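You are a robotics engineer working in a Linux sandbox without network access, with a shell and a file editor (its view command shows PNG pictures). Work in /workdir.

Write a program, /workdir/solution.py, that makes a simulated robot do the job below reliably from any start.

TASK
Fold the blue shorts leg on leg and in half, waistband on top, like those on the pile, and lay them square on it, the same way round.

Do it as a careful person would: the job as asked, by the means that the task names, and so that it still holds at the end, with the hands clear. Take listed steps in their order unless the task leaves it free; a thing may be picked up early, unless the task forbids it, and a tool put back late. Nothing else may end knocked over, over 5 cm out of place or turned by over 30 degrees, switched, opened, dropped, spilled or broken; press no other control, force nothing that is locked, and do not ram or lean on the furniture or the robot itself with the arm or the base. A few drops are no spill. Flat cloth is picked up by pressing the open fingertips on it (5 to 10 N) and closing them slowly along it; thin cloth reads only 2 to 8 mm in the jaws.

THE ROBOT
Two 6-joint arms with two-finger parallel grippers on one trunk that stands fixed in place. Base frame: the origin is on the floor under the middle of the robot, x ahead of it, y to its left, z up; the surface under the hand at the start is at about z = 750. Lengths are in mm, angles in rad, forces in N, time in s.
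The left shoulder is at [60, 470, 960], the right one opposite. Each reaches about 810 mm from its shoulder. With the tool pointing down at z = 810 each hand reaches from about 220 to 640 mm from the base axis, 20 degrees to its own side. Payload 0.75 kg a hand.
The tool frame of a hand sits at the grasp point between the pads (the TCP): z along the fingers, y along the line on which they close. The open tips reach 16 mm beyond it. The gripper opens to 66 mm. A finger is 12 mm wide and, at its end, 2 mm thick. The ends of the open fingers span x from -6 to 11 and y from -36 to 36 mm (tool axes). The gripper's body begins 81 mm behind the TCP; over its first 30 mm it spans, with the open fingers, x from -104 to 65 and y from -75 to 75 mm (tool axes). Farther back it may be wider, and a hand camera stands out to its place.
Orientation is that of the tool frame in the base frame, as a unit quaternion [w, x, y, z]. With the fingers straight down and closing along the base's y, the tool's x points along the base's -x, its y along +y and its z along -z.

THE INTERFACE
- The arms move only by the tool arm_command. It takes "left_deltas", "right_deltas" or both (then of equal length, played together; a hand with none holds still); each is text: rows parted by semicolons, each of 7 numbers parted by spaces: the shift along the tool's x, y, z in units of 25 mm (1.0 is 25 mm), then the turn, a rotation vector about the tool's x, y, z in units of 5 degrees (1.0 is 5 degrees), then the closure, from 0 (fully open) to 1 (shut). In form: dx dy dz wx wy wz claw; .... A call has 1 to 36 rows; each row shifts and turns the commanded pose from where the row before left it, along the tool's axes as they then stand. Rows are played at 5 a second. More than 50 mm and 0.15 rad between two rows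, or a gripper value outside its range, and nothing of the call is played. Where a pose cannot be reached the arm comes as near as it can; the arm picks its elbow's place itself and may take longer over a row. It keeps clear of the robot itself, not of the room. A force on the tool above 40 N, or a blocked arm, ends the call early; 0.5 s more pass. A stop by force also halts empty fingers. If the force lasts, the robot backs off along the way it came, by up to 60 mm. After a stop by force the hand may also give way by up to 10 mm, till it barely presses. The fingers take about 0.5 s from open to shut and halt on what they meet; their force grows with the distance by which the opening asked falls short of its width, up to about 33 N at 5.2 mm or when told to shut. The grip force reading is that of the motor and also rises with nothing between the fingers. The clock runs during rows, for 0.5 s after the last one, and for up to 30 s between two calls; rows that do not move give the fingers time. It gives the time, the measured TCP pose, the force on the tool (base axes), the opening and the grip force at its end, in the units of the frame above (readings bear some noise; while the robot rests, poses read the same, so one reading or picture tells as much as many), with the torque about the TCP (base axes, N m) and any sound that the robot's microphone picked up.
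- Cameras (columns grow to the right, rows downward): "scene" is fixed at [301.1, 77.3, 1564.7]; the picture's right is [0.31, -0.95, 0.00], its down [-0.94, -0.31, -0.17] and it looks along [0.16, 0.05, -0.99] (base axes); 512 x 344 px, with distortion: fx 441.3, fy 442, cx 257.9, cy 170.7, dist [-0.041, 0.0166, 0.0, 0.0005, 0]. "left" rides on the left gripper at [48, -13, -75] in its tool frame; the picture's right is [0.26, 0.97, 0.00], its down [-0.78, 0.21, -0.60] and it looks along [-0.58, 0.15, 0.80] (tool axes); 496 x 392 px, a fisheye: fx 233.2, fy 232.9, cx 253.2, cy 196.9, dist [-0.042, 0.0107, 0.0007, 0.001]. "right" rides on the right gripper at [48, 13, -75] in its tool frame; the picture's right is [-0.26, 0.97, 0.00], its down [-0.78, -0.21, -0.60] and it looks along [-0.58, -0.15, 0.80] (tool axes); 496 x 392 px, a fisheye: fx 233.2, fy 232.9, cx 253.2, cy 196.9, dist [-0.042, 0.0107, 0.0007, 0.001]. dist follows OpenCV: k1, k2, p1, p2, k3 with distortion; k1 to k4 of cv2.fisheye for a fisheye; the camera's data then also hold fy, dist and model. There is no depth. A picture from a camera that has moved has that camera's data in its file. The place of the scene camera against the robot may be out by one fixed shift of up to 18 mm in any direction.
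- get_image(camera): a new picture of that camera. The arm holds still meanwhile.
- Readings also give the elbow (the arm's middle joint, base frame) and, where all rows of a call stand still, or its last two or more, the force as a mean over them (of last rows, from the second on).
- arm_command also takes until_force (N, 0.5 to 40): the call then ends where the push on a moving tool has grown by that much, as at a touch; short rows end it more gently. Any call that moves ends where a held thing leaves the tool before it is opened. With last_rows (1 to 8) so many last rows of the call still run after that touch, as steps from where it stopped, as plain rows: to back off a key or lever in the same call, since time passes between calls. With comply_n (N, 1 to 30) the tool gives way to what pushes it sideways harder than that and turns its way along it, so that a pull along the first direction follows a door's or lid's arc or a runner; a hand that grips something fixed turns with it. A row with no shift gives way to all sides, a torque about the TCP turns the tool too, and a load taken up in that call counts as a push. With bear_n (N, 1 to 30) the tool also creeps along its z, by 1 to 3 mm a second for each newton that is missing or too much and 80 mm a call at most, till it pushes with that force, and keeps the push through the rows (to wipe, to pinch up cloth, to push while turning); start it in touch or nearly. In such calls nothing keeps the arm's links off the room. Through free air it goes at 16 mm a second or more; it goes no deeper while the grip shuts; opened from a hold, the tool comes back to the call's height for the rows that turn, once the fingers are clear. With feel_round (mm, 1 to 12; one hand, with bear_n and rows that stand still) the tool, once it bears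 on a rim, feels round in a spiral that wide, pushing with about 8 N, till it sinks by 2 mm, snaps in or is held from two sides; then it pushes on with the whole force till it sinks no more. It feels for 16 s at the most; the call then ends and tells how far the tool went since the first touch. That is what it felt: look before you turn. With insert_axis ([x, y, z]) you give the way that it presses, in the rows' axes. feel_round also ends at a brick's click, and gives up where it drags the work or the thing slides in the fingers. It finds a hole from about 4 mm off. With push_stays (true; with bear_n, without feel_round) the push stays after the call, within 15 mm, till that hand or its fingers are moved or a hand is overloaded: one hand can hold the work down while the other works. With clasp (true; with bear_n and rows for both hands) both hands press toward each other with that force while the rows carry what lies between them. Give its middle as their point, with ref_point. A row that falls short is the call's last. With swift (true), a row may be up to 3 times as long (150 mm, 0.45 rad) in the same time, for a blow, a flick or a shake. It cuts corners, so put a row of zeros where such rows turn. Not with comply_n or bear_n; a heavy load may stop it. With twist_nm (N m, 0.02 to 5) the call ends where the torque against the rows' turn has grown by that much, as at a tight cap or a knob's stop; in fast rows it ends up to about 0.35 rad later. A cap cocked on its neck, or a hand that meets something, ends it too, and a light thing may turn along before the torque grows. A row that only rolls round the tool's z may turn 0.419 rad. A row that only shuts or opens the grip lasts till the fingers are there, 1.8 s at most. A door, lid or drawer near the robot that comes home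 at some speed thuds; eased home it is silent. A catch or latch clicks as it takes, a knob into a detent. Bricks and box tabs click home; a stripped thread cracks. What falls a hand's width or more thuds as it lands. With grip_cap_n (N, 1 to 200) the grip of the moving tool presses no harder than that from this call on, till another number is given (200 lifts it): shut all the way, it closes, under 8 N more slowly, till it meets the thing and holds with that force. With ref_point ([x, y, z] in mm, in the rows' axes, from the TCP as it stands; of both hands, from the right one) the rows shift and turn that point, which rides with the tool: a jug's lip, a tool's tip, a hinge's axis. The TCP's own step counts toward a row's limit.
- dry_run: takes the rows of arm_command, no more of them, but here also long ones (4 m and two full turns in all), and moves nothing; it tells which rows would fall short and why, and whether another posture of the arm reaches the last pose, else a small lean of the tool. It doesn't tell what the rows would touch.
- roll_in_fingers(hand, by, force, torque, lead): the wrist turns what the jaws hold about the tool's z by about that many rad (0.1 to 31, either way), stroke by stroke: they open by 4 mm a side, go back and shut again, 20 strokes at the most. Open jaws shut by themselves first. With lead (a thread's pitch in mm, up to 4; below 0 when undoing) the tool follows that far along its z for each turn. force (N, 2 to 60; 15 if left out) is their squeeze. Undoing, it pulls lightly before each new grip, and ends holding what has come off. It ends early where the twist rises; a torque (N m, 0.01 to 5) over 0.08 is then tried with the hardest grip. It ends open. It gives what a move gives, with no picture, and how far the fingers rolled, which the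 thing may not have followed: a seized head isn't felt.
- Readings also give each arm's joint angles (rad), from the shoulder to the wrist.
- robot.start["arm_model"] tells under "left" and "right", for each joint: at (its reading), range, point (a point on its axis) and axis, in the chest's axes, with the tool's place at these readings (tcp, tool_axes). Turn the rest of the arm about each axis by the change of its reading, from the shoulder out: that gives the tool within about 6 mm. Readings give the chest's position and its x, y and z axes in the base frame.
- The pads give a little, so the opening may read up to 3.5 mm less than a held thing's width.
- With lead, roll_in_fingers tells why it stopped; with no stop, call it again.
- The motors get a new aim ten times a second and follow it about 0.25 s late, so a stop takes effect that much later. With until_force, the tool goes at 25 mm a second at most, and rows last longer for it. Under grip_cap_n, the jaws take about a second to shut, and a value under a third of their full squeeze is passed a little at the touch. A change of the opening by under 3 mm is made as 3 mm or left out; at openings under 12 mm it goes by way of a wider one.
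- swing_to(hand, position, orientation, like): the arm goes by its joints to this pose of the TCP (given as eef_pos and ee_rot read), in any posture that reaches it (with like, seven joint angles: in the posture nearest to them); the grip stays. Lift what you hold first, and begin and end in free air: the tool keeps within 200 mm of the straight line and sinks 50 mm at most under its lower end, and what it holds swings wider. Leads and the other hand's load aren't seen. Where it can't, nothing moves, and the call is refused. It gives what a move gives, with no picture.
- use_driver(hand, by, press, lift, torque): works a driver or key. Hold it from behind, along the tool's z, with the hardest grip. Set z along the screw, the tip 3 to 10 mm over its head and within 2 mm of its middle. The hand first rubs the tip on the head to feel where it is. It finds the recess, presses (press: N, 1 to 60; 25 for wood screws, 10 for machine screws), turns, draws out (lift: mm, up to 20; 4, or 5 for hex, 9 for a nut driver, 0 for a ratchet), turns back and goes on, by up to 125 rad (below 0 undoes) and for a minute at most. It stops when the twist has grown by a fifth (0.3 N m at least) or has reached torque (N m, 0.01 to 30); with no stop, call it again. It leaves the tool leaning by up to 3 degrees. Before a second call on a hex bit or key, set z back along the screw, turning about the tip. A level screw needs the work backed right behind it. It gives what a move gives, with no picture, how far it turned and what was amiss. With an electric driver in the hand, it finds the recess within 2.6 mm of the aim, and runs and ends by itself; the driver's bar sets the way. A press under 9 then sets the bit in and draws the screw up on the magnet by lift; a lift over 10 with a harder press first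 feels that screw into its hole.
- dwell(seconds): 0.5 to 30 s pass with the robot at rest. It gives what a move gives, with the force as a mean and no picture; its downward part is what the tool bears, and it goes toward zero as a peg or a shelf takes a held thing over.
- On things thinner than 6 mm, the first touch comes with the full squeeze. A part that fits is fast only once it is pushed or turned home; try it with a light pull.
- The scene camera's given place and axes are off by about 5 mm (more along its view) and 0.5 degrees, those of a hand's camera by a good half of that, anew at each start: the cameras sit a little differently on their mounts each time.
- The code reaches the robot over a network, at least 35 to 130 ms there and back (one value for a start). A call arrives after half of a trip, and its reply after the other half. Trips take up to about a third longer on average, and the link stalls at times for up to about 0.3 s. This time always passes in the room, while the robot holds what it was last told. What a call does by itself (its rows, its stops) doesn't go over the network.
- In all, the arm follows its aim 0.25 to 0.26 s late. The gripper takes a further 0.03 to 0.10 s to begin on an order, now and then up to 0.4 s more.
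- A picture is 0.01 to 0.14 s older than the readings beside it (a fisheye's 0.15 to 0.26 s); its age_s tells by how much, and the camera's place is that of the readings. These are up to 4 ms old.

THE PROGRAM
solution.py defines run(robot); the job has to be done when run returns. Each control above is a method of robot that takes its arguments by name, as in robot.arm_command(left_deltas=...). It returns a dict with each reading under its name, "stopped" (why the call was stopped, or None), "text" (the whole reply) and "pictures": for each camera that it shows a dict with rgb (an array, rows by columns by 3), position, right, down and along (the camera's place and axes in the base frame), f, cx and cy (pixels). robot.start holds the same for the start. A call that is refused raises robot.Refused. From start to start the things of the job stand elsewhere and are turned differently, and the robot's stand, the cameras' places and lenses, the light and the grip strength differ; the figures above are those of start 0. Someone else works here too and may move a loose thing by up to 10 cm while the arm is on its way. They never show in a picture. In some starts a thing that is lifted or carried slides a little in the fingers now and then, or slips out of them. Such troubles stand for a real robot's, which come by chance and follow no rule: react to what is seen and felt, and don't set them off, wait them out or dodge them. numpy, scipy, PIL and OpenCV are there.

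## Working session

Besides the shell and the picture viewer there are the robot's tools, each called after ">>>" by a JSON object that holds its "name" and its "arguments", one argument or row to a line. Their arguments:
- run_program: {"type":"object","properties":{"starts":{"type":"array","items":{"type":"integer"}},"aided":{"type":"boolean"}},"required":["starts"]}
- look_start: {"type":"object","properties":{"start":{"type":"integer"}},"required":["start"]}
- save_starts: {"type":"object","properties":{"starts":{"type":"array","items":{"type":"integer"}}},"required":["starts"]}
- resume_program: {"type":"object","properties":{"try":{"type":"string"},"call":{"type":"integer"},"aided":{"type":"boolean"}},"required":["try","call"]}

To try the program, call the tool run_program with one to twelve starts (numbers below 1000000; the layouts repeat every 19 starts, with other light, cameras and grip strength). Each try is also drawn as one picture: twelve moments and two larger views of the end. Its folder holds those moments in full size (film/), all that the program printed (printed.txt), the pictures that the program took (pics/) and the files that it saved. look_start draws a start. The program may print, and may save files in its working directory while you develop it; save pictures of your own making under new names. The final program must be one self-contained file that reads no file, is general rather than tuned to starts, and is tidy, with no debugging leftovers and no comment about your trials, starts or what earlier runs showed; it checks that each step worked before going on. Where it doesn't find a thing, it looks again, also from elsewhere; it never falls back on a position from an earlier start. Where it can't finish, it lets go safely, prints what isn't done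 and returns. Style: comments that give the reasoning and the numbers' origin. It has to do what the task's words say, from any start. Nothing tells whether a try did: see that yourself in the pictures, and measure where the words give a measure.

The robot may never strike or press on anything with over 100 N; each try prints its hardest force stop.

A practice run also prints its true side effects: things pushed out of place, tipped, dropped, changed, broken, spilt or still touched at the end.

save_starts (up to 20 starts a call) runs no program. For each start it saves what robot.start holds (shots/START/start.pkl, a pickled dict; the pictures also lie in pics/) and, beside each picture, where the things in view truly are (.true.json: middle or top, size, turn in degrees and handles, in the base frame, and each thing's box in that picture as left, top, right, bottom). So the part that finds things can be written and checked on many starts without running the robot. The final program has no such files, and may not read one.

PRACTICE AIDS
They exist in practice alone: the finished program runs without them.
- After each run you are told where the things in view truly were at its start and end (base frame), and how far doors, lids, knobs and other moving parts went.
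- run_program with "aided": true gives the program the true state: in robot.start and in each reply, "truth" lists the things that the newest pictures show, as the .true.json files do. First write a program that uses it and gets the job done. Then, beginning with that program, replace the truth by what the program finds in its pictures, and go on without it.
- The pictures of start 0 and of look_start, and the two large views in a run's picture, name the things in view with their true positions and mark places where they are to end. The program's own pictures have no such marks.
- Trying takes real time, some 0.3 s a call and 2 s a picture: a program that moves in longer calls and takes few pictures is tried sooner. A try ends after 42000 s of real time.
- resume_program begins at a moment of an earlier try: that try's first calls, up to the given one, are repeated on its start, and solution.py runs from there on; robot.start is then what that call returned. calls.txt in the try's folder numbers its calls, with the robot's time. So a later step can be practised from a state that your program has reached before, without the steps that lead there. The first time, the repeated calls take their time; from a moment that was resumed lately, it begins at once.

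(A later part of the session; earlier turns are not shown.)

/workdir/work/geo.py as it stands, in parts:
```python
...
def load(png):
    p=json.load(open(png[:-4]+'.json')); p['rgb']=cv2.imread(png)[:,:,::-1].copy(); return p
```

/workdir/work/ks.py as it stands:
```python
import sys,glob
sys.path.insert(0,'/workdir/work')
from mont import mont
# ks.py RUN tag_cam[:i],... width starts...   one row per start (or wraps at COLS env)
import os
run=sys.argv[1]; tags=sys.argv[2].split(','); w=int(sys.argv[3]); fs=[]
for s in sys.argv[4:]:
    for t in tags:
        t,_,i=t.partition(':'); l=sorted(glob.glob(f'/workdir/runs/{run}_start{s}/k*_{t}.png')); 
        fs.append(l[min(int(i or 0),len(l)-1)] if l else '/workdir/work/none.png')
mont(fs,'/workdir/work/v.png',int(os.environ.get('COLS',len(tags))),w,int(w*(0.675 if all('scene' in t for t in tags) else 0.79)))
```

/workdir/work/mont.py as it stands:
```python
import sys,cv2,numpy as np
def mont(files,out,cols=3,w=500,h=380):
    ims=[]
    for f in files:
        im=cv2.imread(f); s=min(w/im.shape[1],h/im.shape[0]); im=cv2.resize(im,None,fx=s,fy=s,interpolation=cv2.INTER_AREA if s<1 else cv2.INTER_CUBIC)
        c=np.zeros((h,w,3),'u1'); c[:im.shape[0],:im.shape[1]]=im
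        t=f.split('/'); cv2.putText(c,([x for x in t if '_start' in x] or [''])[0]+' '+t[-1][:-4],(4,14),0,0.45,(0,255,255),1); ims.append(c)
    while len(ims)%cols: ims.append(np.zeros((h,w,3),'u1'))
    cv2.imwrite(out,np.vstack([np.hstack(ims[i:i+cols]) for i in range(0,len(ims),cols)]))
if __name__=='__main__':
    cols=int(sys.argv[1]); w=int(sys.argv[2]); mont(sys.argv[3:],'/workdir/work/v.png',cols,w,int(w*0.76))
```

```bash
cd /workdir; python work/ks.py 011 dragged_scene,top_scene,piece_scene,top2_scene,laid_scene 380 1 2 3 7 8 9
```

```text
(no output)
```

View /workdir/work/v.png

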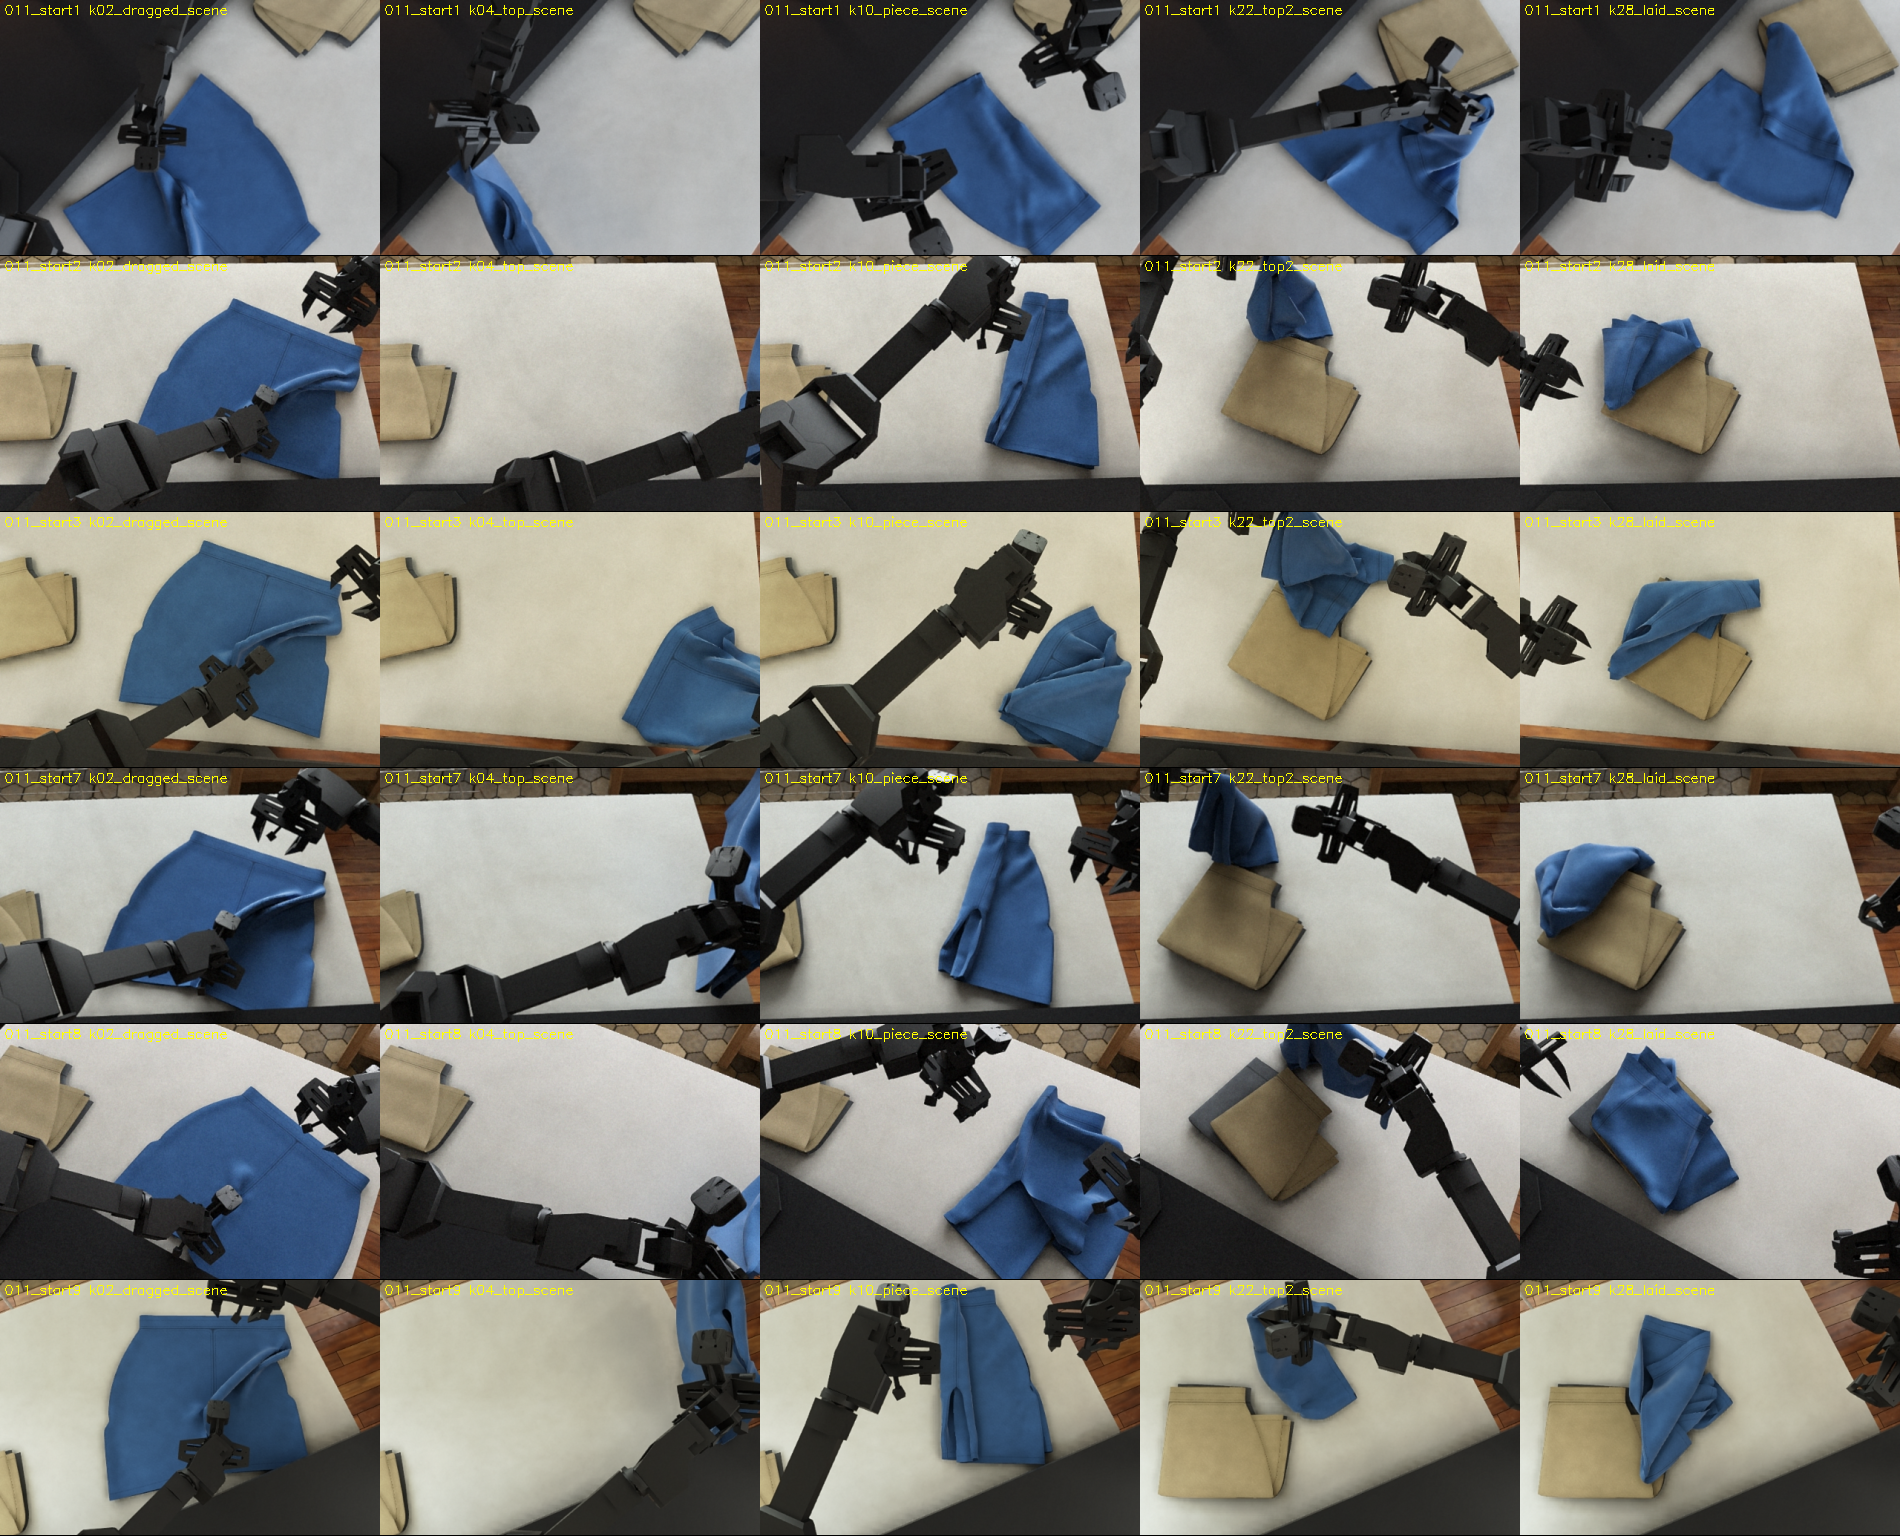

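```bash
cd /workdir; for s in 2 7 9 1 3 8; do echo == $s; grep -E "^\{|STOPPED|^shut |^seat|^W |# (top|down|piece) own|^(lift|top|down) t" runs/011_start$s/log.txt | head -15 | cut -c1-150; done; python work/ks.py 011 dragged_right,top_left,top_right,down_scene,piece_left 380 10 11 12 14 15 16
```

```text
== 2
{'grip': 'fast', 'z0': 1025, 'low': 0, 'speed': 1, 'leanl': 25, 'lean': 36, 'inset': 20, 'tilt': 0, 'speed2': 1, 'back': 'push'}
shut t=28.3 l tip=[275.  65. 755.] off=[ 3. -8.  7.] F=[-2.  4.  9.] gap=3.6 sq=27.7
seat -34 [190.5  79.9 -27.2] 99 neck [ 620.2 -140.7  754. ]
W [ 577.5 -118.8  754. ] 354.17804089888847 yaw -27.17718834314101
shut t=55.0 r tip=[ 580. -113.  761.] off=[14.  2.  7.] F=[-6. -5.  8.] gap=8.0 sq=5.7
lift t=55.9 l tip=[276.  69. 811.] off=[  1.   3. -12.] F=[ 0.  0. -5.] gap=3.6 sq=27.8
lift t=55.9 r tip=[ 571. -120.  792.] off=[  5.  -5. -22.] F=[15. 14. -4.] gap=7.6 sq=4.3
top t=61.3 l tip=[ 271. -246. 1044.] off=[ 2.  3. 19.] F=[0. 3. 0.] gap=3.6 sq=27.7
top t=61.3 r tip=[ 623. -382. 1038.] off=[-2.  3. 13.] F=[-6. -2. -1.] gap=4.4 sq=32.5
  # top own [[206, -246, 802], [215, -198, 795], [670, -356, 859], [659, -402, 867]] neck [671.0, -384.0, 1054.0] top 1057.0
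down t=64.0 l tip=[295.  52. 783.] off=[ -1. -11.  18.] F=[ 0. -0.  3.] gap=3.6 sq=27.6
down t=64.0 r tip=[650. -82. 780.] off=[-1. -1. 15.] F=[-14.  -9.   4.] gap=4.4 sq=32.0
  # down own [[210, -170, 779], [206, -159, 751], [689, -166, 751], [688, -174, 771]] neck [686.0, -101.0, 802.0] top 802.0
  # piece own [[210, -170, 779], [206, -159, 751], [689, -166, 751], [688, -174, 771]] neck [695.0, -106.0, 791.0] top 791.0
  # piece own [[210, -170, 779], [206, -159, 751], [689, -166, 751], [688, -174, 771]] neck [695.0, -106.0, 791.0] top 791.0
== 7
{'grip': 'cap', 'z0': 1015, 'low': 0, 'speed': 1, 'leanl': 25, 'lean': 28, 'inset': 20, 'tilt': 30, 'speed2': 1.8, 'back': 'push'}
shut t=30.4 l tip=[264.  43. 754.] off=[  4. -11.   7.] F=[ 1. -3.  9.] gap=4.0 sq=29.2
seat -30 [186.3  60.6 -24.3] 104 neck [ 626.6 -137.9  754. ]
W [ 582.9 -118.1  754. ] 356.8979107478001 yaw -24.259821413779648
shut t=57.9 r tip=[ 587. -114.  762.] off=[16.  2.  7.] F=[-1. -2.  9.] gap=8.7 sq=5.1
lift t=59.4 l tip=[265.  44. 809.] off=[  1.   1. -13.] F=[-0.  0. -6.] gap=4.0 sq=28.9
lift t=59.4 r tip=[ 578. -121.  793.] off=[  6.  -4. -22.] F=[15. 14. -5.] gap=4.7 sq=26.5
top t=65.0 l tip=[ 272. -246. 1033.] off=[ 2.  2. 18.] F=[ 2. -4.  3.] gap=4.0 sq=29.3
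top t=65.0 r tip=[ 624. -383. 1029.] off=[-1.  2. 14.] F=[ 1. -0.  2.] gap=4.7 sq=26.3
  # top own [[193, -237, 813], [216, -199, 788], [669, -360, 851], [648, -405, 854]] neck [668.0, -389.0, 1042.0] top 1055.0
down t=67.9 l tip=[297.  52. 784.] off=[  1. -11.  19.] F=[ 0. -3.  3.] gap=3.7 sq=29.2
down t=67.9 r tip=[651. -81. 781.] off=[ 1. -1. 16.] F=[-11.  -8.   3.] gap=4.7 sq=25.9
  # down own [[193, -144, 766], [202, -144, 751], [687, -174, 752], [676, -174, 772]] neck [681.0, -103.0, 802.0] top 804.0
  # piece own [[193, -144, 766], [202, -144, 751], [687, -174, 752], [676, -174, 772]] neck [695.0, -109.0, 787.0] top 789.0
  # piece own [[193, -144, 766], [202, -144, 751], [687, -174, 752], [676, -174, 772]] neck [695.0, -109.0, 787.0] top 789.0
== 9
{'grip': 'again', 'z0': 1025, 'low': 20, 'speed': 1, 'leanl': 25, 'lean': 36, 'inset': 20, 'tilt': 20, 'speed2': 1, 'back': 10}
shut t=30.3 l tip=[255.  43. 755.] off=[  6. -10.   7.] F=[-0.  2.  9.] gap=4.0 sq=32.8
seat -28 [176.6  64.6 -22.3] 84 neck [ 623.4 -118.8  754. ]
W [ 579.  -100.6  754. ] 354.35702398205973 yaw -17.319065732983617
shut t=51.1 r tip=[584. -96. 762.] off=[16.  3.  7.] F=[-6. -6.  9.] gap=6.6 sq=18.5
lift t=52.1 l tip=[256.  44. 809.] off=[  0.   1. -14.] F=[-0.  0. -6.] gap=4.0 sq=33.1
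lift t=52.1 r tip=[ 574. -102.  793.] off=[  7.  -4. -21.] F=[14. 12. -5.] gap=6.4 sq=17.4
top t=57.5 l tip=[ 273. -247. 1042.] off=[ 3.  2. 17.] F=[ 2. -3.  3.] gap=4.0 sq=32.8
top t=57.5 r tip=[ 626. -385. 1017.] off=[ 1. -0. 12.] F=[-4. -0. -0.] gap=6.4 sq=18.2
  # top own [[171, -246, 836], [200, -221, 792], [663, -368, 839], [627, -414, 828]] neck [662.0, -409.0, 1020.0] top 1056.0
down t=60.4 l tip=[300.  54. 784.] off=[ 3. -9. 19.] F=[-0. -3.  3.] gap=3.8 sq=32.7
down t=60.4 r tip=[652. -83. 780.] off=[ 2. -3. 15.] F=[-15. -11.   3.] gap=6.4 sq=17.7
  # down own [[178, -125, 765], [199, -148, 751], [678, -187, 751], [655, -202, 772]] neck [677.0, -116.0, 786.0] top 798.0
  # piece own [[178, -125, 765], [199, -148, 751], [678, -187, 751], [654, -202, 771]] neck [694.0, -105.0, 796.0] top 803.0
  # piece own [[178, -125, 765], [199, -148, 751], [678, -187, 751], [654, -202, 771]] neck [694.0, -105.0, 796.0] top 803.0
== 1
{'grip': 'fast', 'z0': 1025, 'low': 0, 'speed': 1.3, 'leanl': 25, 'lean': 36, 'inset': 15, 'tilt': 20, 'speed2': 1.3, 'back': 'push'}
shut t=30.8 l tip=[ 308. -145.  762.] off=[  4. -14.   7.] F=[-2. 11. 10.] gap=3.8 sq=22.7
seat -18 [ 224.9 -156.6   -9.5] 105 neck [ 701.2 -236.5  754. ]
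W [ 653.9 -228.5  754. ] 356.23175912209655 yaw -9.517631633913512
shut t=50.1 r tip=[ 659. -224.  766.] off=[18. -3.  7.] F=[3. 1. 9.] gap=6.1 sq=18.0
lift t=51.1 l tip=[ 305. -147.  803.] off=[ -2.  -2. -27.] F=[ 1. -5. -5.] gap=3.8 sq=23.0
lift t=51.1 r tip=[ 648. -230.  794.] off=[  6.  -6. -24.] F=[15.  6. -5.] gap=5.7 sq=17.7
top t=56.0 l tip=[ 276. -243. 1040.] off=[ 6.  5. 15.] F=[-4. 21. -5.] gap=3.8 sq=22.6
top t=56.0 r tip=[ 622. -385. 1043.] off=[-3. -0. 19.] F=[-0. -0.  2.] gap=5.7 sq=17.0
  # top own [[197, -258, 813], [220, -205, 782], [677, -348, 878], [663, -393, 859]] neck [659.0, -392.0, 1055.0] top 1062.0
down t=58.4 l tip=[297.  53. 786.] off=[ 1. -9. 21.] F=[-0. -2.  3.] gap=3.8 sq=23.2
down t=58.4 r tip=[651. -83. 783.] off=[ 2. -2. 18.] F=[-15. -10.   4.] gap=5.7 sq=16.8
  # down own [[203, -139, 764], [212, -117, 751], [688, -128, 751], [679, -154, 759]] neck [675.0, -99.0, 792.0] top 809.0
  # piece own [[202, -139, 764], [212, -117, 751], [689, -127, 751], [685, -148, 756]] neck [721.0, 36.0, 772.0] top 782.0
  # piece own [[202, -139, 764], [212, -117, 751], [689, -127, 751], [685, -148, 756]] neck [721.0, 36.0, 772.0] top 782.0
== 3
{'grip': 'again', 'z0': 1025, 'low': 20, 'speed': 1.8, 'leanl': 25, 'lean': 36, 'inset': 20, 'tilt': 30, 'speed2': 1, 'back': 8}
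shut t=32.6 l tip=[319. 117. 756.] off=[ 6. -8.  7.] F=[-2.  1.  8.] gap=3.6 sq=30.3
seat -46 [516.3 321.2 -99.4] 47 neck [ 437.4 -155.3  754. ]
W [ 445.2 -108.   754. ] 258.286078977163 yaw -99.40997309601522
shut t=56.0 r tip=[ 447. -104.  753.] off=[14.  6.  7.] F=[-4. -4.  8.] gap=8.3 sq=21.7
lift t=57.1 l tip=[318. 120. 815.] off=[-1.  3. -9.] F=[ 0.  1. -4.] gap=3.6 sq=29.3
lift t=57.1 r tip=[ 437. -112.  789.] off=[  5.  -2. -16.] F=[-1. -1. -5.] gap=8.2 sq=22.1
!! STOPPED 61.2 ['left', 'right'] stopped in row 15 (right hand): the held thing left the tool; the commanded pose is now the measured one
top t=64.1 l tip=[ 277. -246. 1019.] off=[ 7.  3. -6.] F=[-1.  9. -1.] gap=3.6 sq=29.9
top t=64.1 r tip=[ 623. -384. 1007.] off=[-2.  1.  2.] F=[-13.  -2.  -5.] gap=0.9 sq=0.1
  # top own [[251, -319, 786], [197, -365, 801], [259, 70, 756], [564, -159, 760]] neck [437.0, -17.0, 752.0] top 1027.0
down t=66.5 l tip=[297.  51. 776.] off=[ -0. -12.  10.] F=[-1. -3.  3.] gap=3.6 sq=30.4
down t=66.5 r tip=[651. -80. 767.] off=[1. 0. 3.] F=[-16. -11.   3.] gap=0.9 sq=0.0
  # down own [[211, -169, 777], [171, -133, 736], [260, 74, 754], [565, -160, 760]] neck [439.0, -14.0, 752.0] top 805.0
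  # piece own [[211, -173, 777], [171, -135, 735], [260, 74, 754], [565, -160, 760]] neck [439.0, -14.0, 752.0] top 803.0
== 8
{'grip': 'fast', 'z0': 1025, 'low': 0, 'speed': 1.8, 'leanl': 35, 'lean': 36, 'inset': 15, 'tilt': 0, 'speed2': 1.8, 'back': 12}
shut t=30.2 l tip=[245.  19. 755.] off=[ 2. -8.  7.] F=[-2.  5.  8.] gap=3.2 sq=23.2
seat -24 [168.4  27.1 -18.8] 112 neck [ 625.7 -128.2  754. ]
W [ 580.3 -112.7  754. ] 360.4054941445347 yaw -18.753293446147005
shut t=50.0 r tip=[ 587. -106.  757.] off=[18.  4.  7.] F=[ 6.  6. 10.] gap=4.7 sq=26.4
lift t=51.0 l tip=[244.  23. 809.] off=[ -0.   3. -14.] F=[ 1.  0. -5.] gap=3.2 sq=23.2
lift t=51.0 r tip=[ 577. -113.  787.] off=[  9.  -3. -23.] F=[ 7.  7. -5.] gap=4.7 sq=25.7
top t=56.3 l tip=[ 272. -246. 1043.] off=[ 2.  2. 18.] F=[-1.  8. -0.] gap=3.2 sq=23.2
top t=56.3 r tip=[ 623. -383. 1038.] off=[-2.  2. 12.] F=[-8. -1. -2.] gap=4.7 sq=25.8
  # top own [[276, -310, 755], [201, -221, 812], [671, -348, 858], [663, -378, 856]] neck [666.0, -401.0, 1046.0] top 1058.0
down t=58.6 l tip=[299.  51. 783.] off=[  2. -12.  17.] F=[-0. -2.  2.] gap=3.2 sq=23.6
down t=58.6 r tip=[654. -79. 788.] off=[ 4.  1. 23.] F=[4. 1. 2.] gap=4.6 sq=26.5
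  # down own [[284, -323, 753], [195, -149, 752], [684, -180, 751], [702, -203, 756]] neck [691.0, -97.0, 797.0] top 801.0
  # piece own [[284, -323, 753], [195, -149, 752], [684, -180, 751], [703, -206, 756]] neck [708.0, -53.0, 796.0] top 800.0
  # piece own [[284, -323, 753], [195, -149, 752], [684, -180, 751], [703, -206, 756]] neck [708.0, -53.0, 796.0] top 800.0
```

View /workdir/work/v.png

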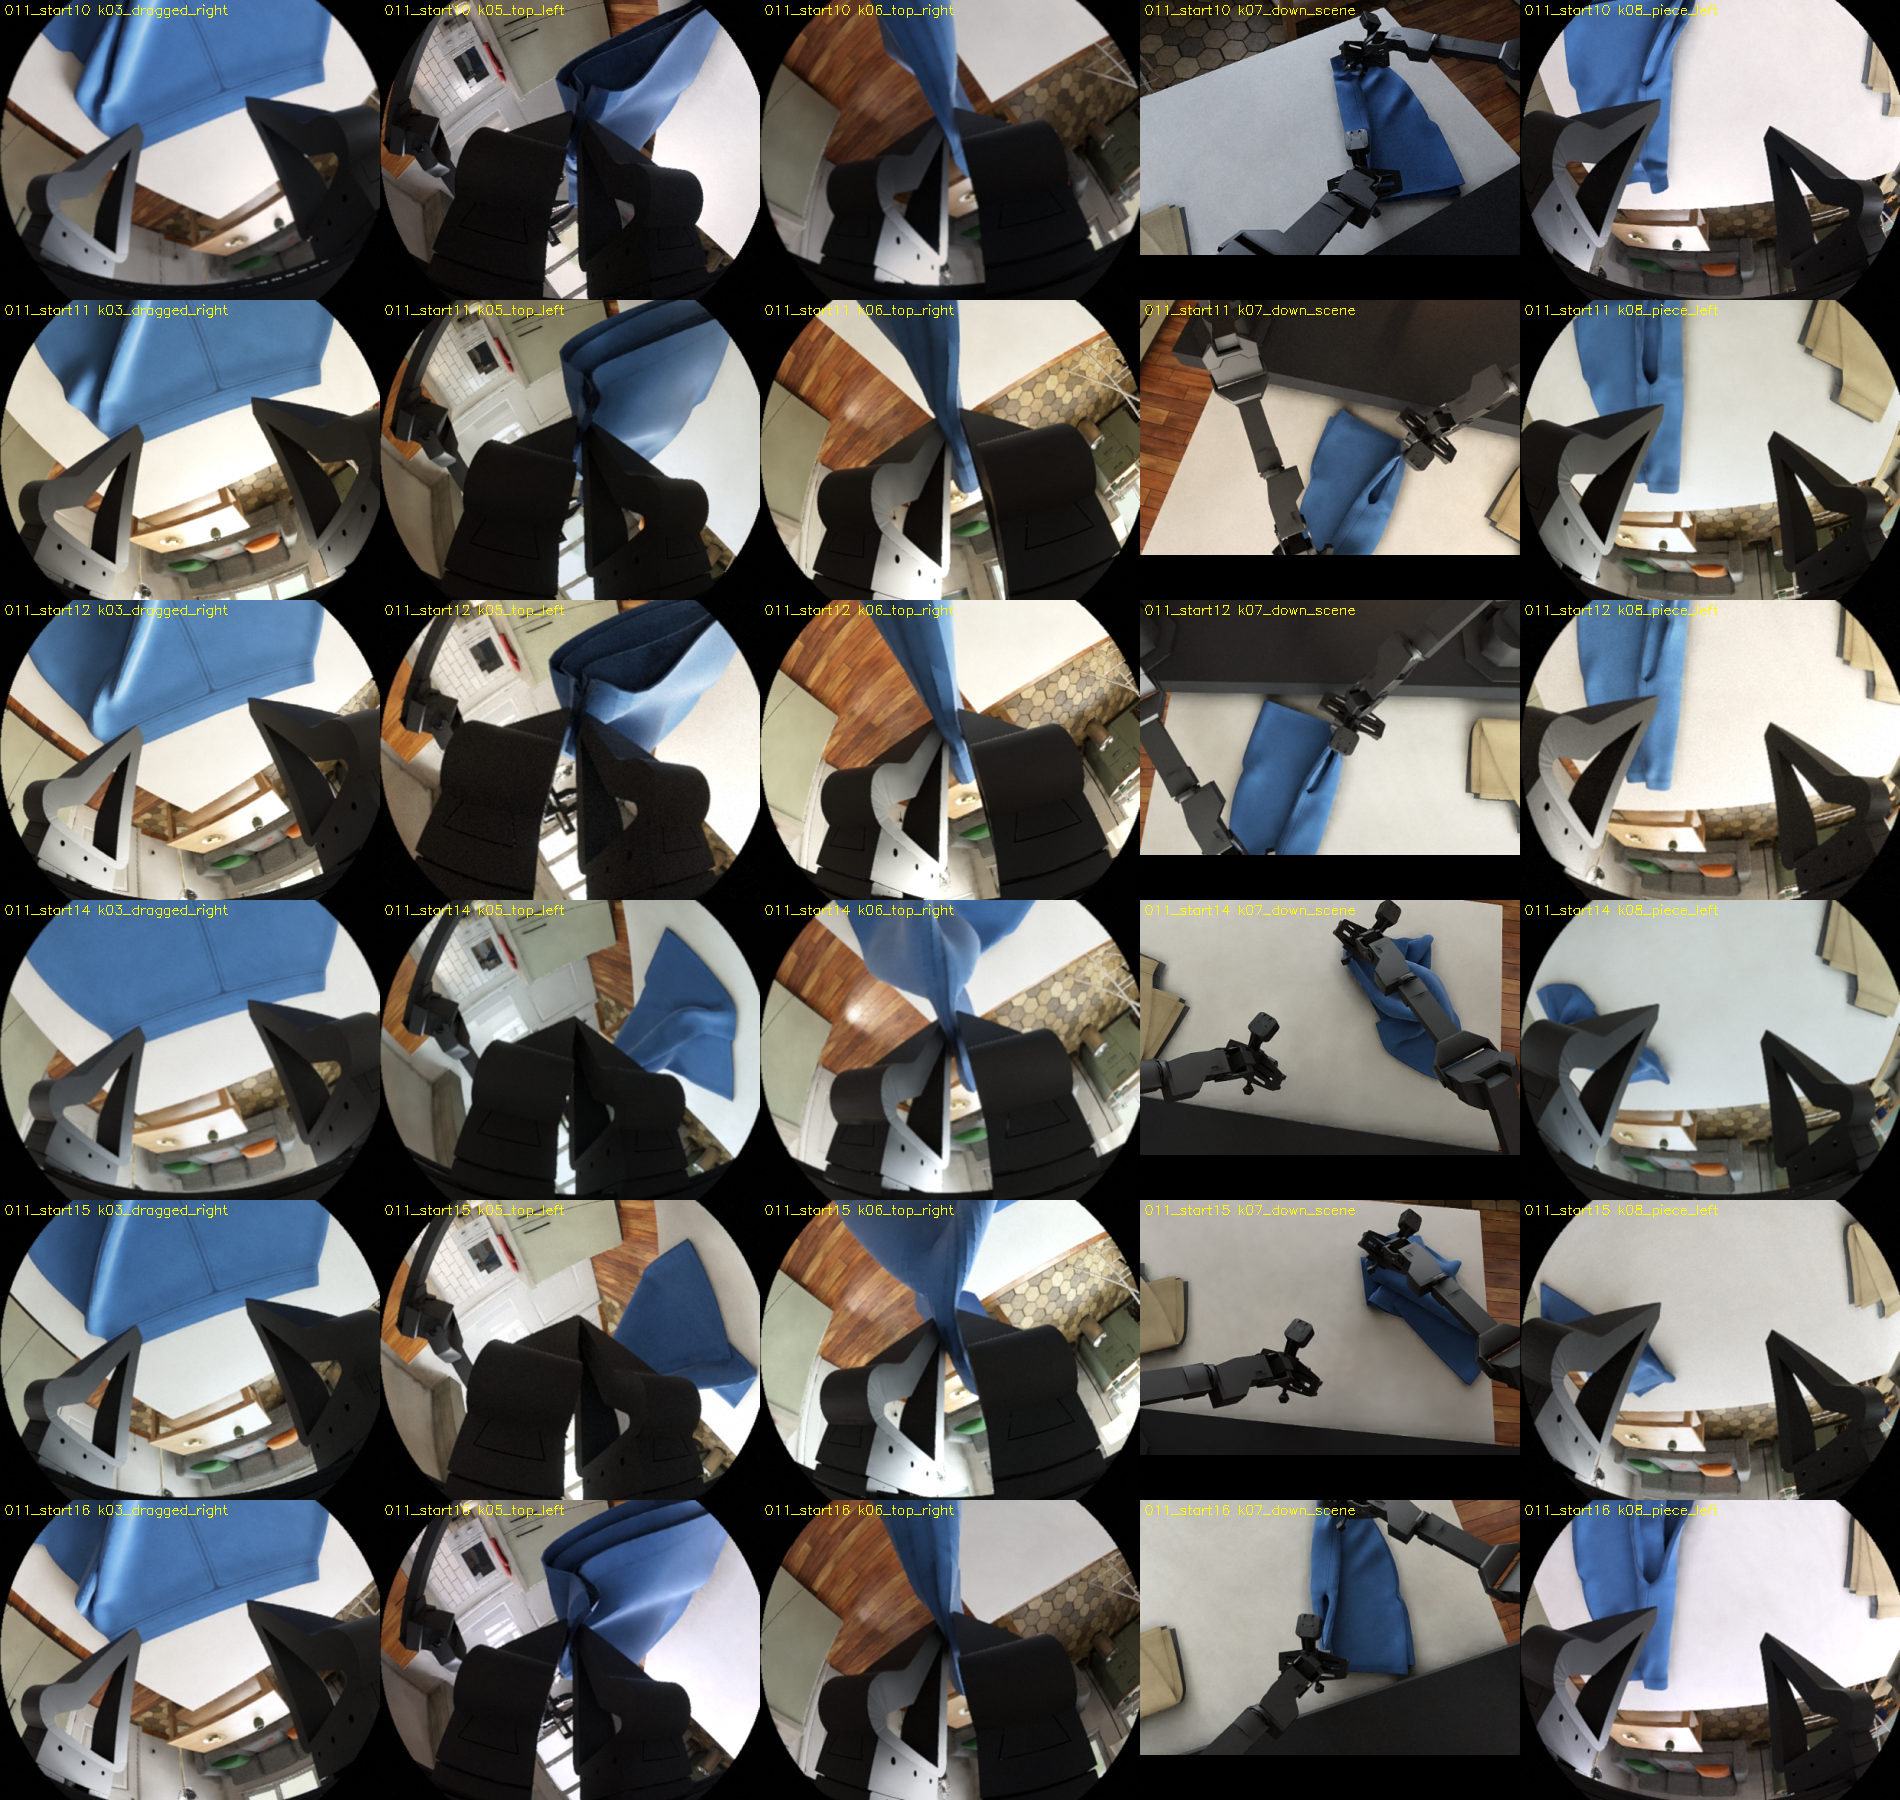

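```bash
cd /workdir; for s in 1 2 3 7 8 9 10 11 12 14 15 16; do echo == $s; grep -E "STOPPED|# pile (beige|grey)|^pull at|^goal|^push at|^uv|^beside|^pushed" runs/011_start$s/log.txt | cut -c1-110 | sed 's/  # pile //; s/\.0//g; s/, 7[57][48]\]/]/' | tr '\n' '|'; echo; done; for s in 14 15; do grep -E "^(touch|shut|dragged|lift|top) " runs/011_start$s/log.txt | head -14; done
```

```text
== 1
pull at 90 -30 1.2|uv [ 94.4 -39.8]|goal [402. 330. -22.]|beige [416, 353] -122|grey  [424, 362] -125|pull at -90 -30 4|uv [-77.4 -30. ]|goal [402. 330. -22.]|beige [411, 328] -116|grey  [415, 334] -118|push at 40|beside t=138.4 l tip=[368. 130. 761.] off=[38. 17. 20.] F=[ 1.  9. 21.] gap=65.7 sq=0.6|pushed t=141.5 l tip=[416. 275. 761.] off=[ 7. -8.  7.] F=[ 5. -9.  3.] gap=65.7 sq=0.6|goal [375. 459.  -2.]|
== 2
beige [424, 645] -88|grey  [417, 631] -91|pull at 35 -30 0.1|uv [ 39.7 -35.7]|goal [402. 255. -22.]|beige [415, 428] -103|grey  [412, 428] -106|pull at 35 -30 0.3|uv [ 47.1 -34.3]|goal [402. 255. -22.]|beige [419, 263] -112|grey  [421, 267] -115|push at 40|beside t=144.8 l tip=[384.  67. 756.] off=[21. 21.  3.] F=[2. 2. 8.] gap=65.5 sq=0.2|pushed t=150.1 l tip=[469. 471. 757.] off=[-1. -1.  2.] F=[ 2. -2. -4.] gap=65.9 sq=0.1|goal [424. 645.   2.]|
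== 3
!! STOPPED 61.2 ['left', 'right'] stopped in row 15 (right hand): the held thing left the tool; the commanded |beige [504, 669] -72|grey  [497, 667] -74|pull at 45 -30 1.4|uv [ 42.6 -37.2]|goal [402. 250. -22.]|beige [458, 464] -104|grey  [456, 465] -106|pull at 20 -30 0|uv [ 30.8 -33.4]|goal [402. 250. -22.]|beige [417, 262] -113|grey  [420, 267] -115|pull at 65 60 0.2|uv [74.  66.2]|goal [504. 669.  18.]|
== 7
beige [403, 601] -67|grey  [392, 602] -69|pull at 75 -30 0.3|uv [ 75.3 -38.5]|goal [402. 285. -22.]|beige [404, 450] -99|grey  [398, 447] -102|pull at 50 -30 0.2|uv [ 62.2 -34.5]|goal [402. 285. -22.]|beige [415, 295] -115|grey  [420, 301] -118|push at 40|beside t=153.3 l tip=[371. 102. 755.] off=[21. 28. -1.] F=[-3. 13. 10.] gap=64.8 sq=0|pushed t=158.3 l tip=[510. 455. 761.] off=[ 2. -1.  7.] F=[-11.   0.   1.] gap=66 sq=0.1|goal [403. 601.  23.]|
== 8
beige [365, 584] -82|grey  [361, 575] -85|pull at 55 -30 1|uv [ 59.9 -38.5]|goal [402. 240. -22.]|beige [388, 420] -105|grey  [383, 504] -96|pull at 35 -30 0.3|uv [ 47.3 -38.5]|goal [402. 240. -22.]|beige [412, 246] -110|grey  [418, 334] -101|pull at 30 60 0.4|uv [38.8 66.5]|goal [365. 584.   8.]|
== 9
beige [402, 630] -89|grey  [395, 616] -92|pull at 40 -30 0.1|uv [ 41.9 -39.5]|goal [402. 285. -22.]|beige [402, 457] -105|grey  [400, 457] -108|pull at 30 -30 0.5|uv [ 38.1 -31.3]|goal [402. 285. -22.]|beige [413, 298] -112|grey  [415, 302] -115|pull at 25 60 0.7|uv [31.5 66.3]|goal [402. 630.   1.]|
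== 10
!! STOPPED 29.7 ['left'] stopped in row 6 (left hand): the held thing left the tool; the commanded pose is now|beige [427, 616] -90|grey  [419, 603] -92|pull at 35 -30 0.5|uv [ 36.5 -34.6]|goal [402. 245. -22.]|beige [414, 431] -107|grey  [414, 432] -110|pull at 25 -30 0.7|uv [ 35.8 -30.5]|goal [402. 245. -22.]|beige [415, 257] -113|grey  [417, 261] -115|push at 40|beside t=150.7 l tip=[382.  56. 759.] off=[18.  7. 14.] F=[ 3. -3. 11.] gap=65.9 sq=0|pushed t=156.1 l tip=[470. 440. 758.] off=[ 3. -1.  3.] F=[ 6. -3. -5.] gap=65.9 sq=0.1|goal [427. 616.   0.]|
== 11
pull at 20 -30 0.6|uv [ 25.7 -33.7]|goal [402. 290. -22.]|beige [408, 298] -118|grey  [402, 437] -111|push at 40|beside t=134.5 l tip=[350. 102. 755.] off=[16.  8. -0.] F=[ 0. -2.  3.] gap=66 sq=0.1|pushed t=137.5 l tip=[385. 262. 754.] off=[ 4. -3. -1.] F=[  2. -10.  -1.] gap=66 sq=0.5|goal [400. 443. -19.]|beige [447, 398] -129|
== 12
beige [376, 527] -92|grey  [367, 518] -95|pull at 60 -30 0.6|uv [ 64.4 -37.4]|goal [402. 305. -22.]|beige [394, 426] -110|grey  [394, 430] -113|pull at 25 -30 0.4|uv [ 35.6 -31.3]|goal [402. 305. -22.]|beige [413, 317] -113|grey  [416, 323] -116|pull at 30 60 0.2|uv [34.2 66.2]|goal [376. 527.  -2.]|beige [384, 516] -91|grey  [375, 507] -94|
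== 14
pull at 30 -30 0.1|uv [ 39.4 -31.8]|goal [402. 200. -22.]|beige [408, 385] -111|grey  [409, 389] -114|pull at 15 -30 0.4|uv [ 23.  -30.9]|goal [402. 200. -22.]|beige [410, 209] -114|grey  [413, 215] -117|pull at 5 60 0.5|uv [11.7 67.7]|goal [396. 483. -11.]|beige [414, 471] -97|grey  [406, 468] -100|
== 15
beige [426, 557] -69|grey  [417, 557] -72|pull at 60 -30 0.4|uv [ 58.9 -41.1]|goal [402. 200. -22.]|beige [415, 372] -98|grey  [409, 369] -100|pull at 45 -30 0.7|uv [ 52.2 -37.7]|goal [402. 200. -22.]|beige [414, 204] -112|grey  [416, 209] -114|push at 40|beside t=167 l tip=[379.   4. 760.] off=[18. 15. 42.] F=[-2.  6.  3.] gap=65.5 sq=0.2|pushed t=172.6 l tip=[539. 406. 793.] off=[13. -2. 38.] F=[-11.  -0.   3.] gap=66.1 sq=0.9|goal [426. 557.  21.]|
== 16
beige [421, 560] -86|grey  [415, 549] -89|pull at 55 -30 0.9|uv [ 57.  -35.3]|goal [402. 295. -22.]|beige [416, 412] -104|grey  [413, 413] -107|pull at 40 -30 0.2|uv [ 49.8 -34.1]|goal [402. 295. -22.]|beige [417, 303] -112|grey  [419, 308] -115|pull at 45 60 0.4|uv [50.2 66. ]|goal [421. 560.   4.]|
touch t=12.1 l tip=[253.  35. 757.] off=[ 1. -4.  5.] F=[-4.  3.  8.] gap=0.0 sq=18.6
touch t=15.7 r tip=[ 275. -258.  759.] off=[6. 3. 5.] F=[ 0. -1.  6.] gap=0.0 sq=18.0
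touch t=25.3 l tip=[ 269. -117.  781.] off=[ 15. -21.   7.] F=[-0.  5.  6.] gap=66.1 sq=0.0
shut t=27.3 l tip=[ 269. -117.  781.] off=[ 15. -21.   7.] F=[-2. 12.  6.] gap=56.0 sq=0.0
touch t=32.4 r tip=[ 624. -248.  763.] off=[-0.  7.  5.] F=[-16.  -7.   8.] gap=0.0 sq=18.2
dragged t=34.2 l tip=[ 278. -133.  777.] off=[  7. -16. -12.] F=[  3. -18.  -4.] gap=0.0 sq=18.9
dragged t=34.2 r tip=[ 578. -324.  761.] off=[ 3. 20.  3.] F=[11.  6.  6.] gap=0.0 sq=18.4
touch t=42.8 r tip=[ 635. -163.  766.] off=[14. -9.  7.] F=[-14. -10.   9.] gap=66.1 sq=0.1
shut t=47.2 r tip=[ 637. -159.  766.] off=[15. -5.  7.] F=[-7. -4.  9.] gap=4.9 sq=21.6
lift t=48.2 l tip=[ 277. -128.  833.] off=[  8. -11. -16.] F=[ 0. -2. -5.] gap=0.0 sq=19.0
lift t=48.2 r tip=[ 626. -163.  792.] off=[  5.  -9. -27.] F=[-0. -1. -5.] gap=4.9 sq=21.3
top t=53.0 l tip=[ 270. -246. 1060.] off=[ 0.  3. 25.] F=[-0. -1.  2.] gap=0.0 sq=18.5
top t=53.0 r tip=[ 623. -385. 1024.] off=[-2. -0. 18.] F=[-2. -0. -0.] gap=4.9 sq=22.0
touch t=71.6 l tip=[429. 444. 787.] off=[ 8. -4.  7.] F=[-1.  0.  9.] gap=65.8 sq=0.1
touch t=11.7 l tip=[234. 137. 755.] off=[ 3. -4.  5.] F=[ 0. -1.  4.] gap=0.0 sq=22.3
touch t=15.4 r tip=[ 241. -151.  758.] off=[2. 7. 5.] F=[-2. -1.  9.] gap=0.0 sq=23.0
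touch t=25.6 l tip=[241.  -9. 755.] off=[  2. -10.   7.] F=[-2.  5.  8.] gap=65.8 sq=0.1
shut t=36.3 l tip=[242. -12. 755.] off=[  4. -13.   7.] F=[ 0. -2.  8.] gap=0.0 sq=2.4
touch t=41.8 r tip=[ 598. -156.  759.] off=[4. 7. 5.] F=[-10.  -6.   7.] gap=0.0 sq=23.2
dragged t=43.6 l tip=[246. -17. 762.] off=[ 4. -5. -1.] F=[-3.  5.  1.] gap=0.0 sq=0.1
dragged t=43.6 r tip=[ 518. -264.  756.] off=[ 5. 19.  2.] F=[9. 6. 6.] gap=0.0 sq=22.7
touch t=52.1 r tip=[ 588. -119.  761.] off=[17. -4.  7.] F=[-12. -10.   8.] gap=65.5 sq=0.1
shut t=62.8 r tip=[ 590. -115.  761.] off=[19. -0.  7.] F=[-8. -6.  8.] gap=8.4 sq=6.5
lift t=63.9 l tip=[245. -14. 807.] off=[  3.  -2. -16.] F=[-0. -0. -4.] gap=0.0 sq=0.0
lift t=63.9 r tip=[ 580. -123.  789.] off=[  9.  -7. -24.] F=[ 9.  7. -5.] gap=7.6 sq=4.9
top t=69.3 l tip=[ 269. -245. 1053.] off=[-0.  4. 18.] F=[ 2. -6.  4.] gap=0.0 sq=0.1
top t=69.3 r tip=[ 619. -383. 1046.] off=[-6.  2. 11.] F=[-15.  -1.  -8.] gap=7.6 sq=4.2
touch t=89.6 l tip=[496. 540. 783.] off=[  3. -11.   7.] F=[-4. -0.  8.] gap=66.1 sq=0.1
```

```bash
cd /workdir; COLS=4 python work/ks.py 011 pile_left:0 480 1 2 3 7 9 11 14 16; grep -hE "# (laid|drag|end) (beige|grey)|STOPPED" runs/009_start{2,11,12,14}/log.txt | cut -c1-100; python - <<'E'
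import json,glob
seen=set()
for f in glob.glob('/workdir/runs/011_start9/pics/*.true.json')+glob.glob('/workdir/shots/*/pics/*.true.json'):
    for t in json.load(open(f))['things']:
        if t['name'] not in seen: seen.add(t['name']); print(str(t)[:330])
E
```

```text
  # drag grey  [420.0, 650.0, 758.0] -96.0
  # drag beige [464.0, 698.0, 774.0] -121.0
  # drag grey  [436.0, 693.0, 758.0] -112.0
  # drag beige [480.0, 719.0, 774.0] -137.0
  # drag beige [376.0, 533.0, 774.0] -93.0
{'name': 'blue shorts', 'centre': [498.0, 135.0, 753.0], 'corners': [[729.0, 346.0, 757.0], [244.0, 439.0, 756.0], [277.0, -194.0, 756.0], [749.0, -47.0, 760.0]], 'top_z': 767.0, 'own_corners': [[277.0, -194.0, 756.0], [244.0, 439.0, 756.0], [729.0, 346.0, 757.0], [749.0, -47.0, 760.0]], 'lies_open': 1.0, 'neck': [739.0, 147.0, 
{'name': 'folded beige shorts', 'centre': [504.0, 669.0, 774.0], 'size': [317.0, 278.0, 16.0], 'yaw': -72.0, 'tilt': 0, 'foot_top_z': [766.0, 782.0], 'box': [-3, 60, 101, 188]}
{'name': 'folded grey shorts', 'centre': [497.0, 667.0, 758.0], 'size': [317.0, 278.0, 16.0], 'yaw': -74.0, 'tilt': 0, 'foot_top_z': [747.0, 768.0], 'box': [33, 61, 104, 188]}
```

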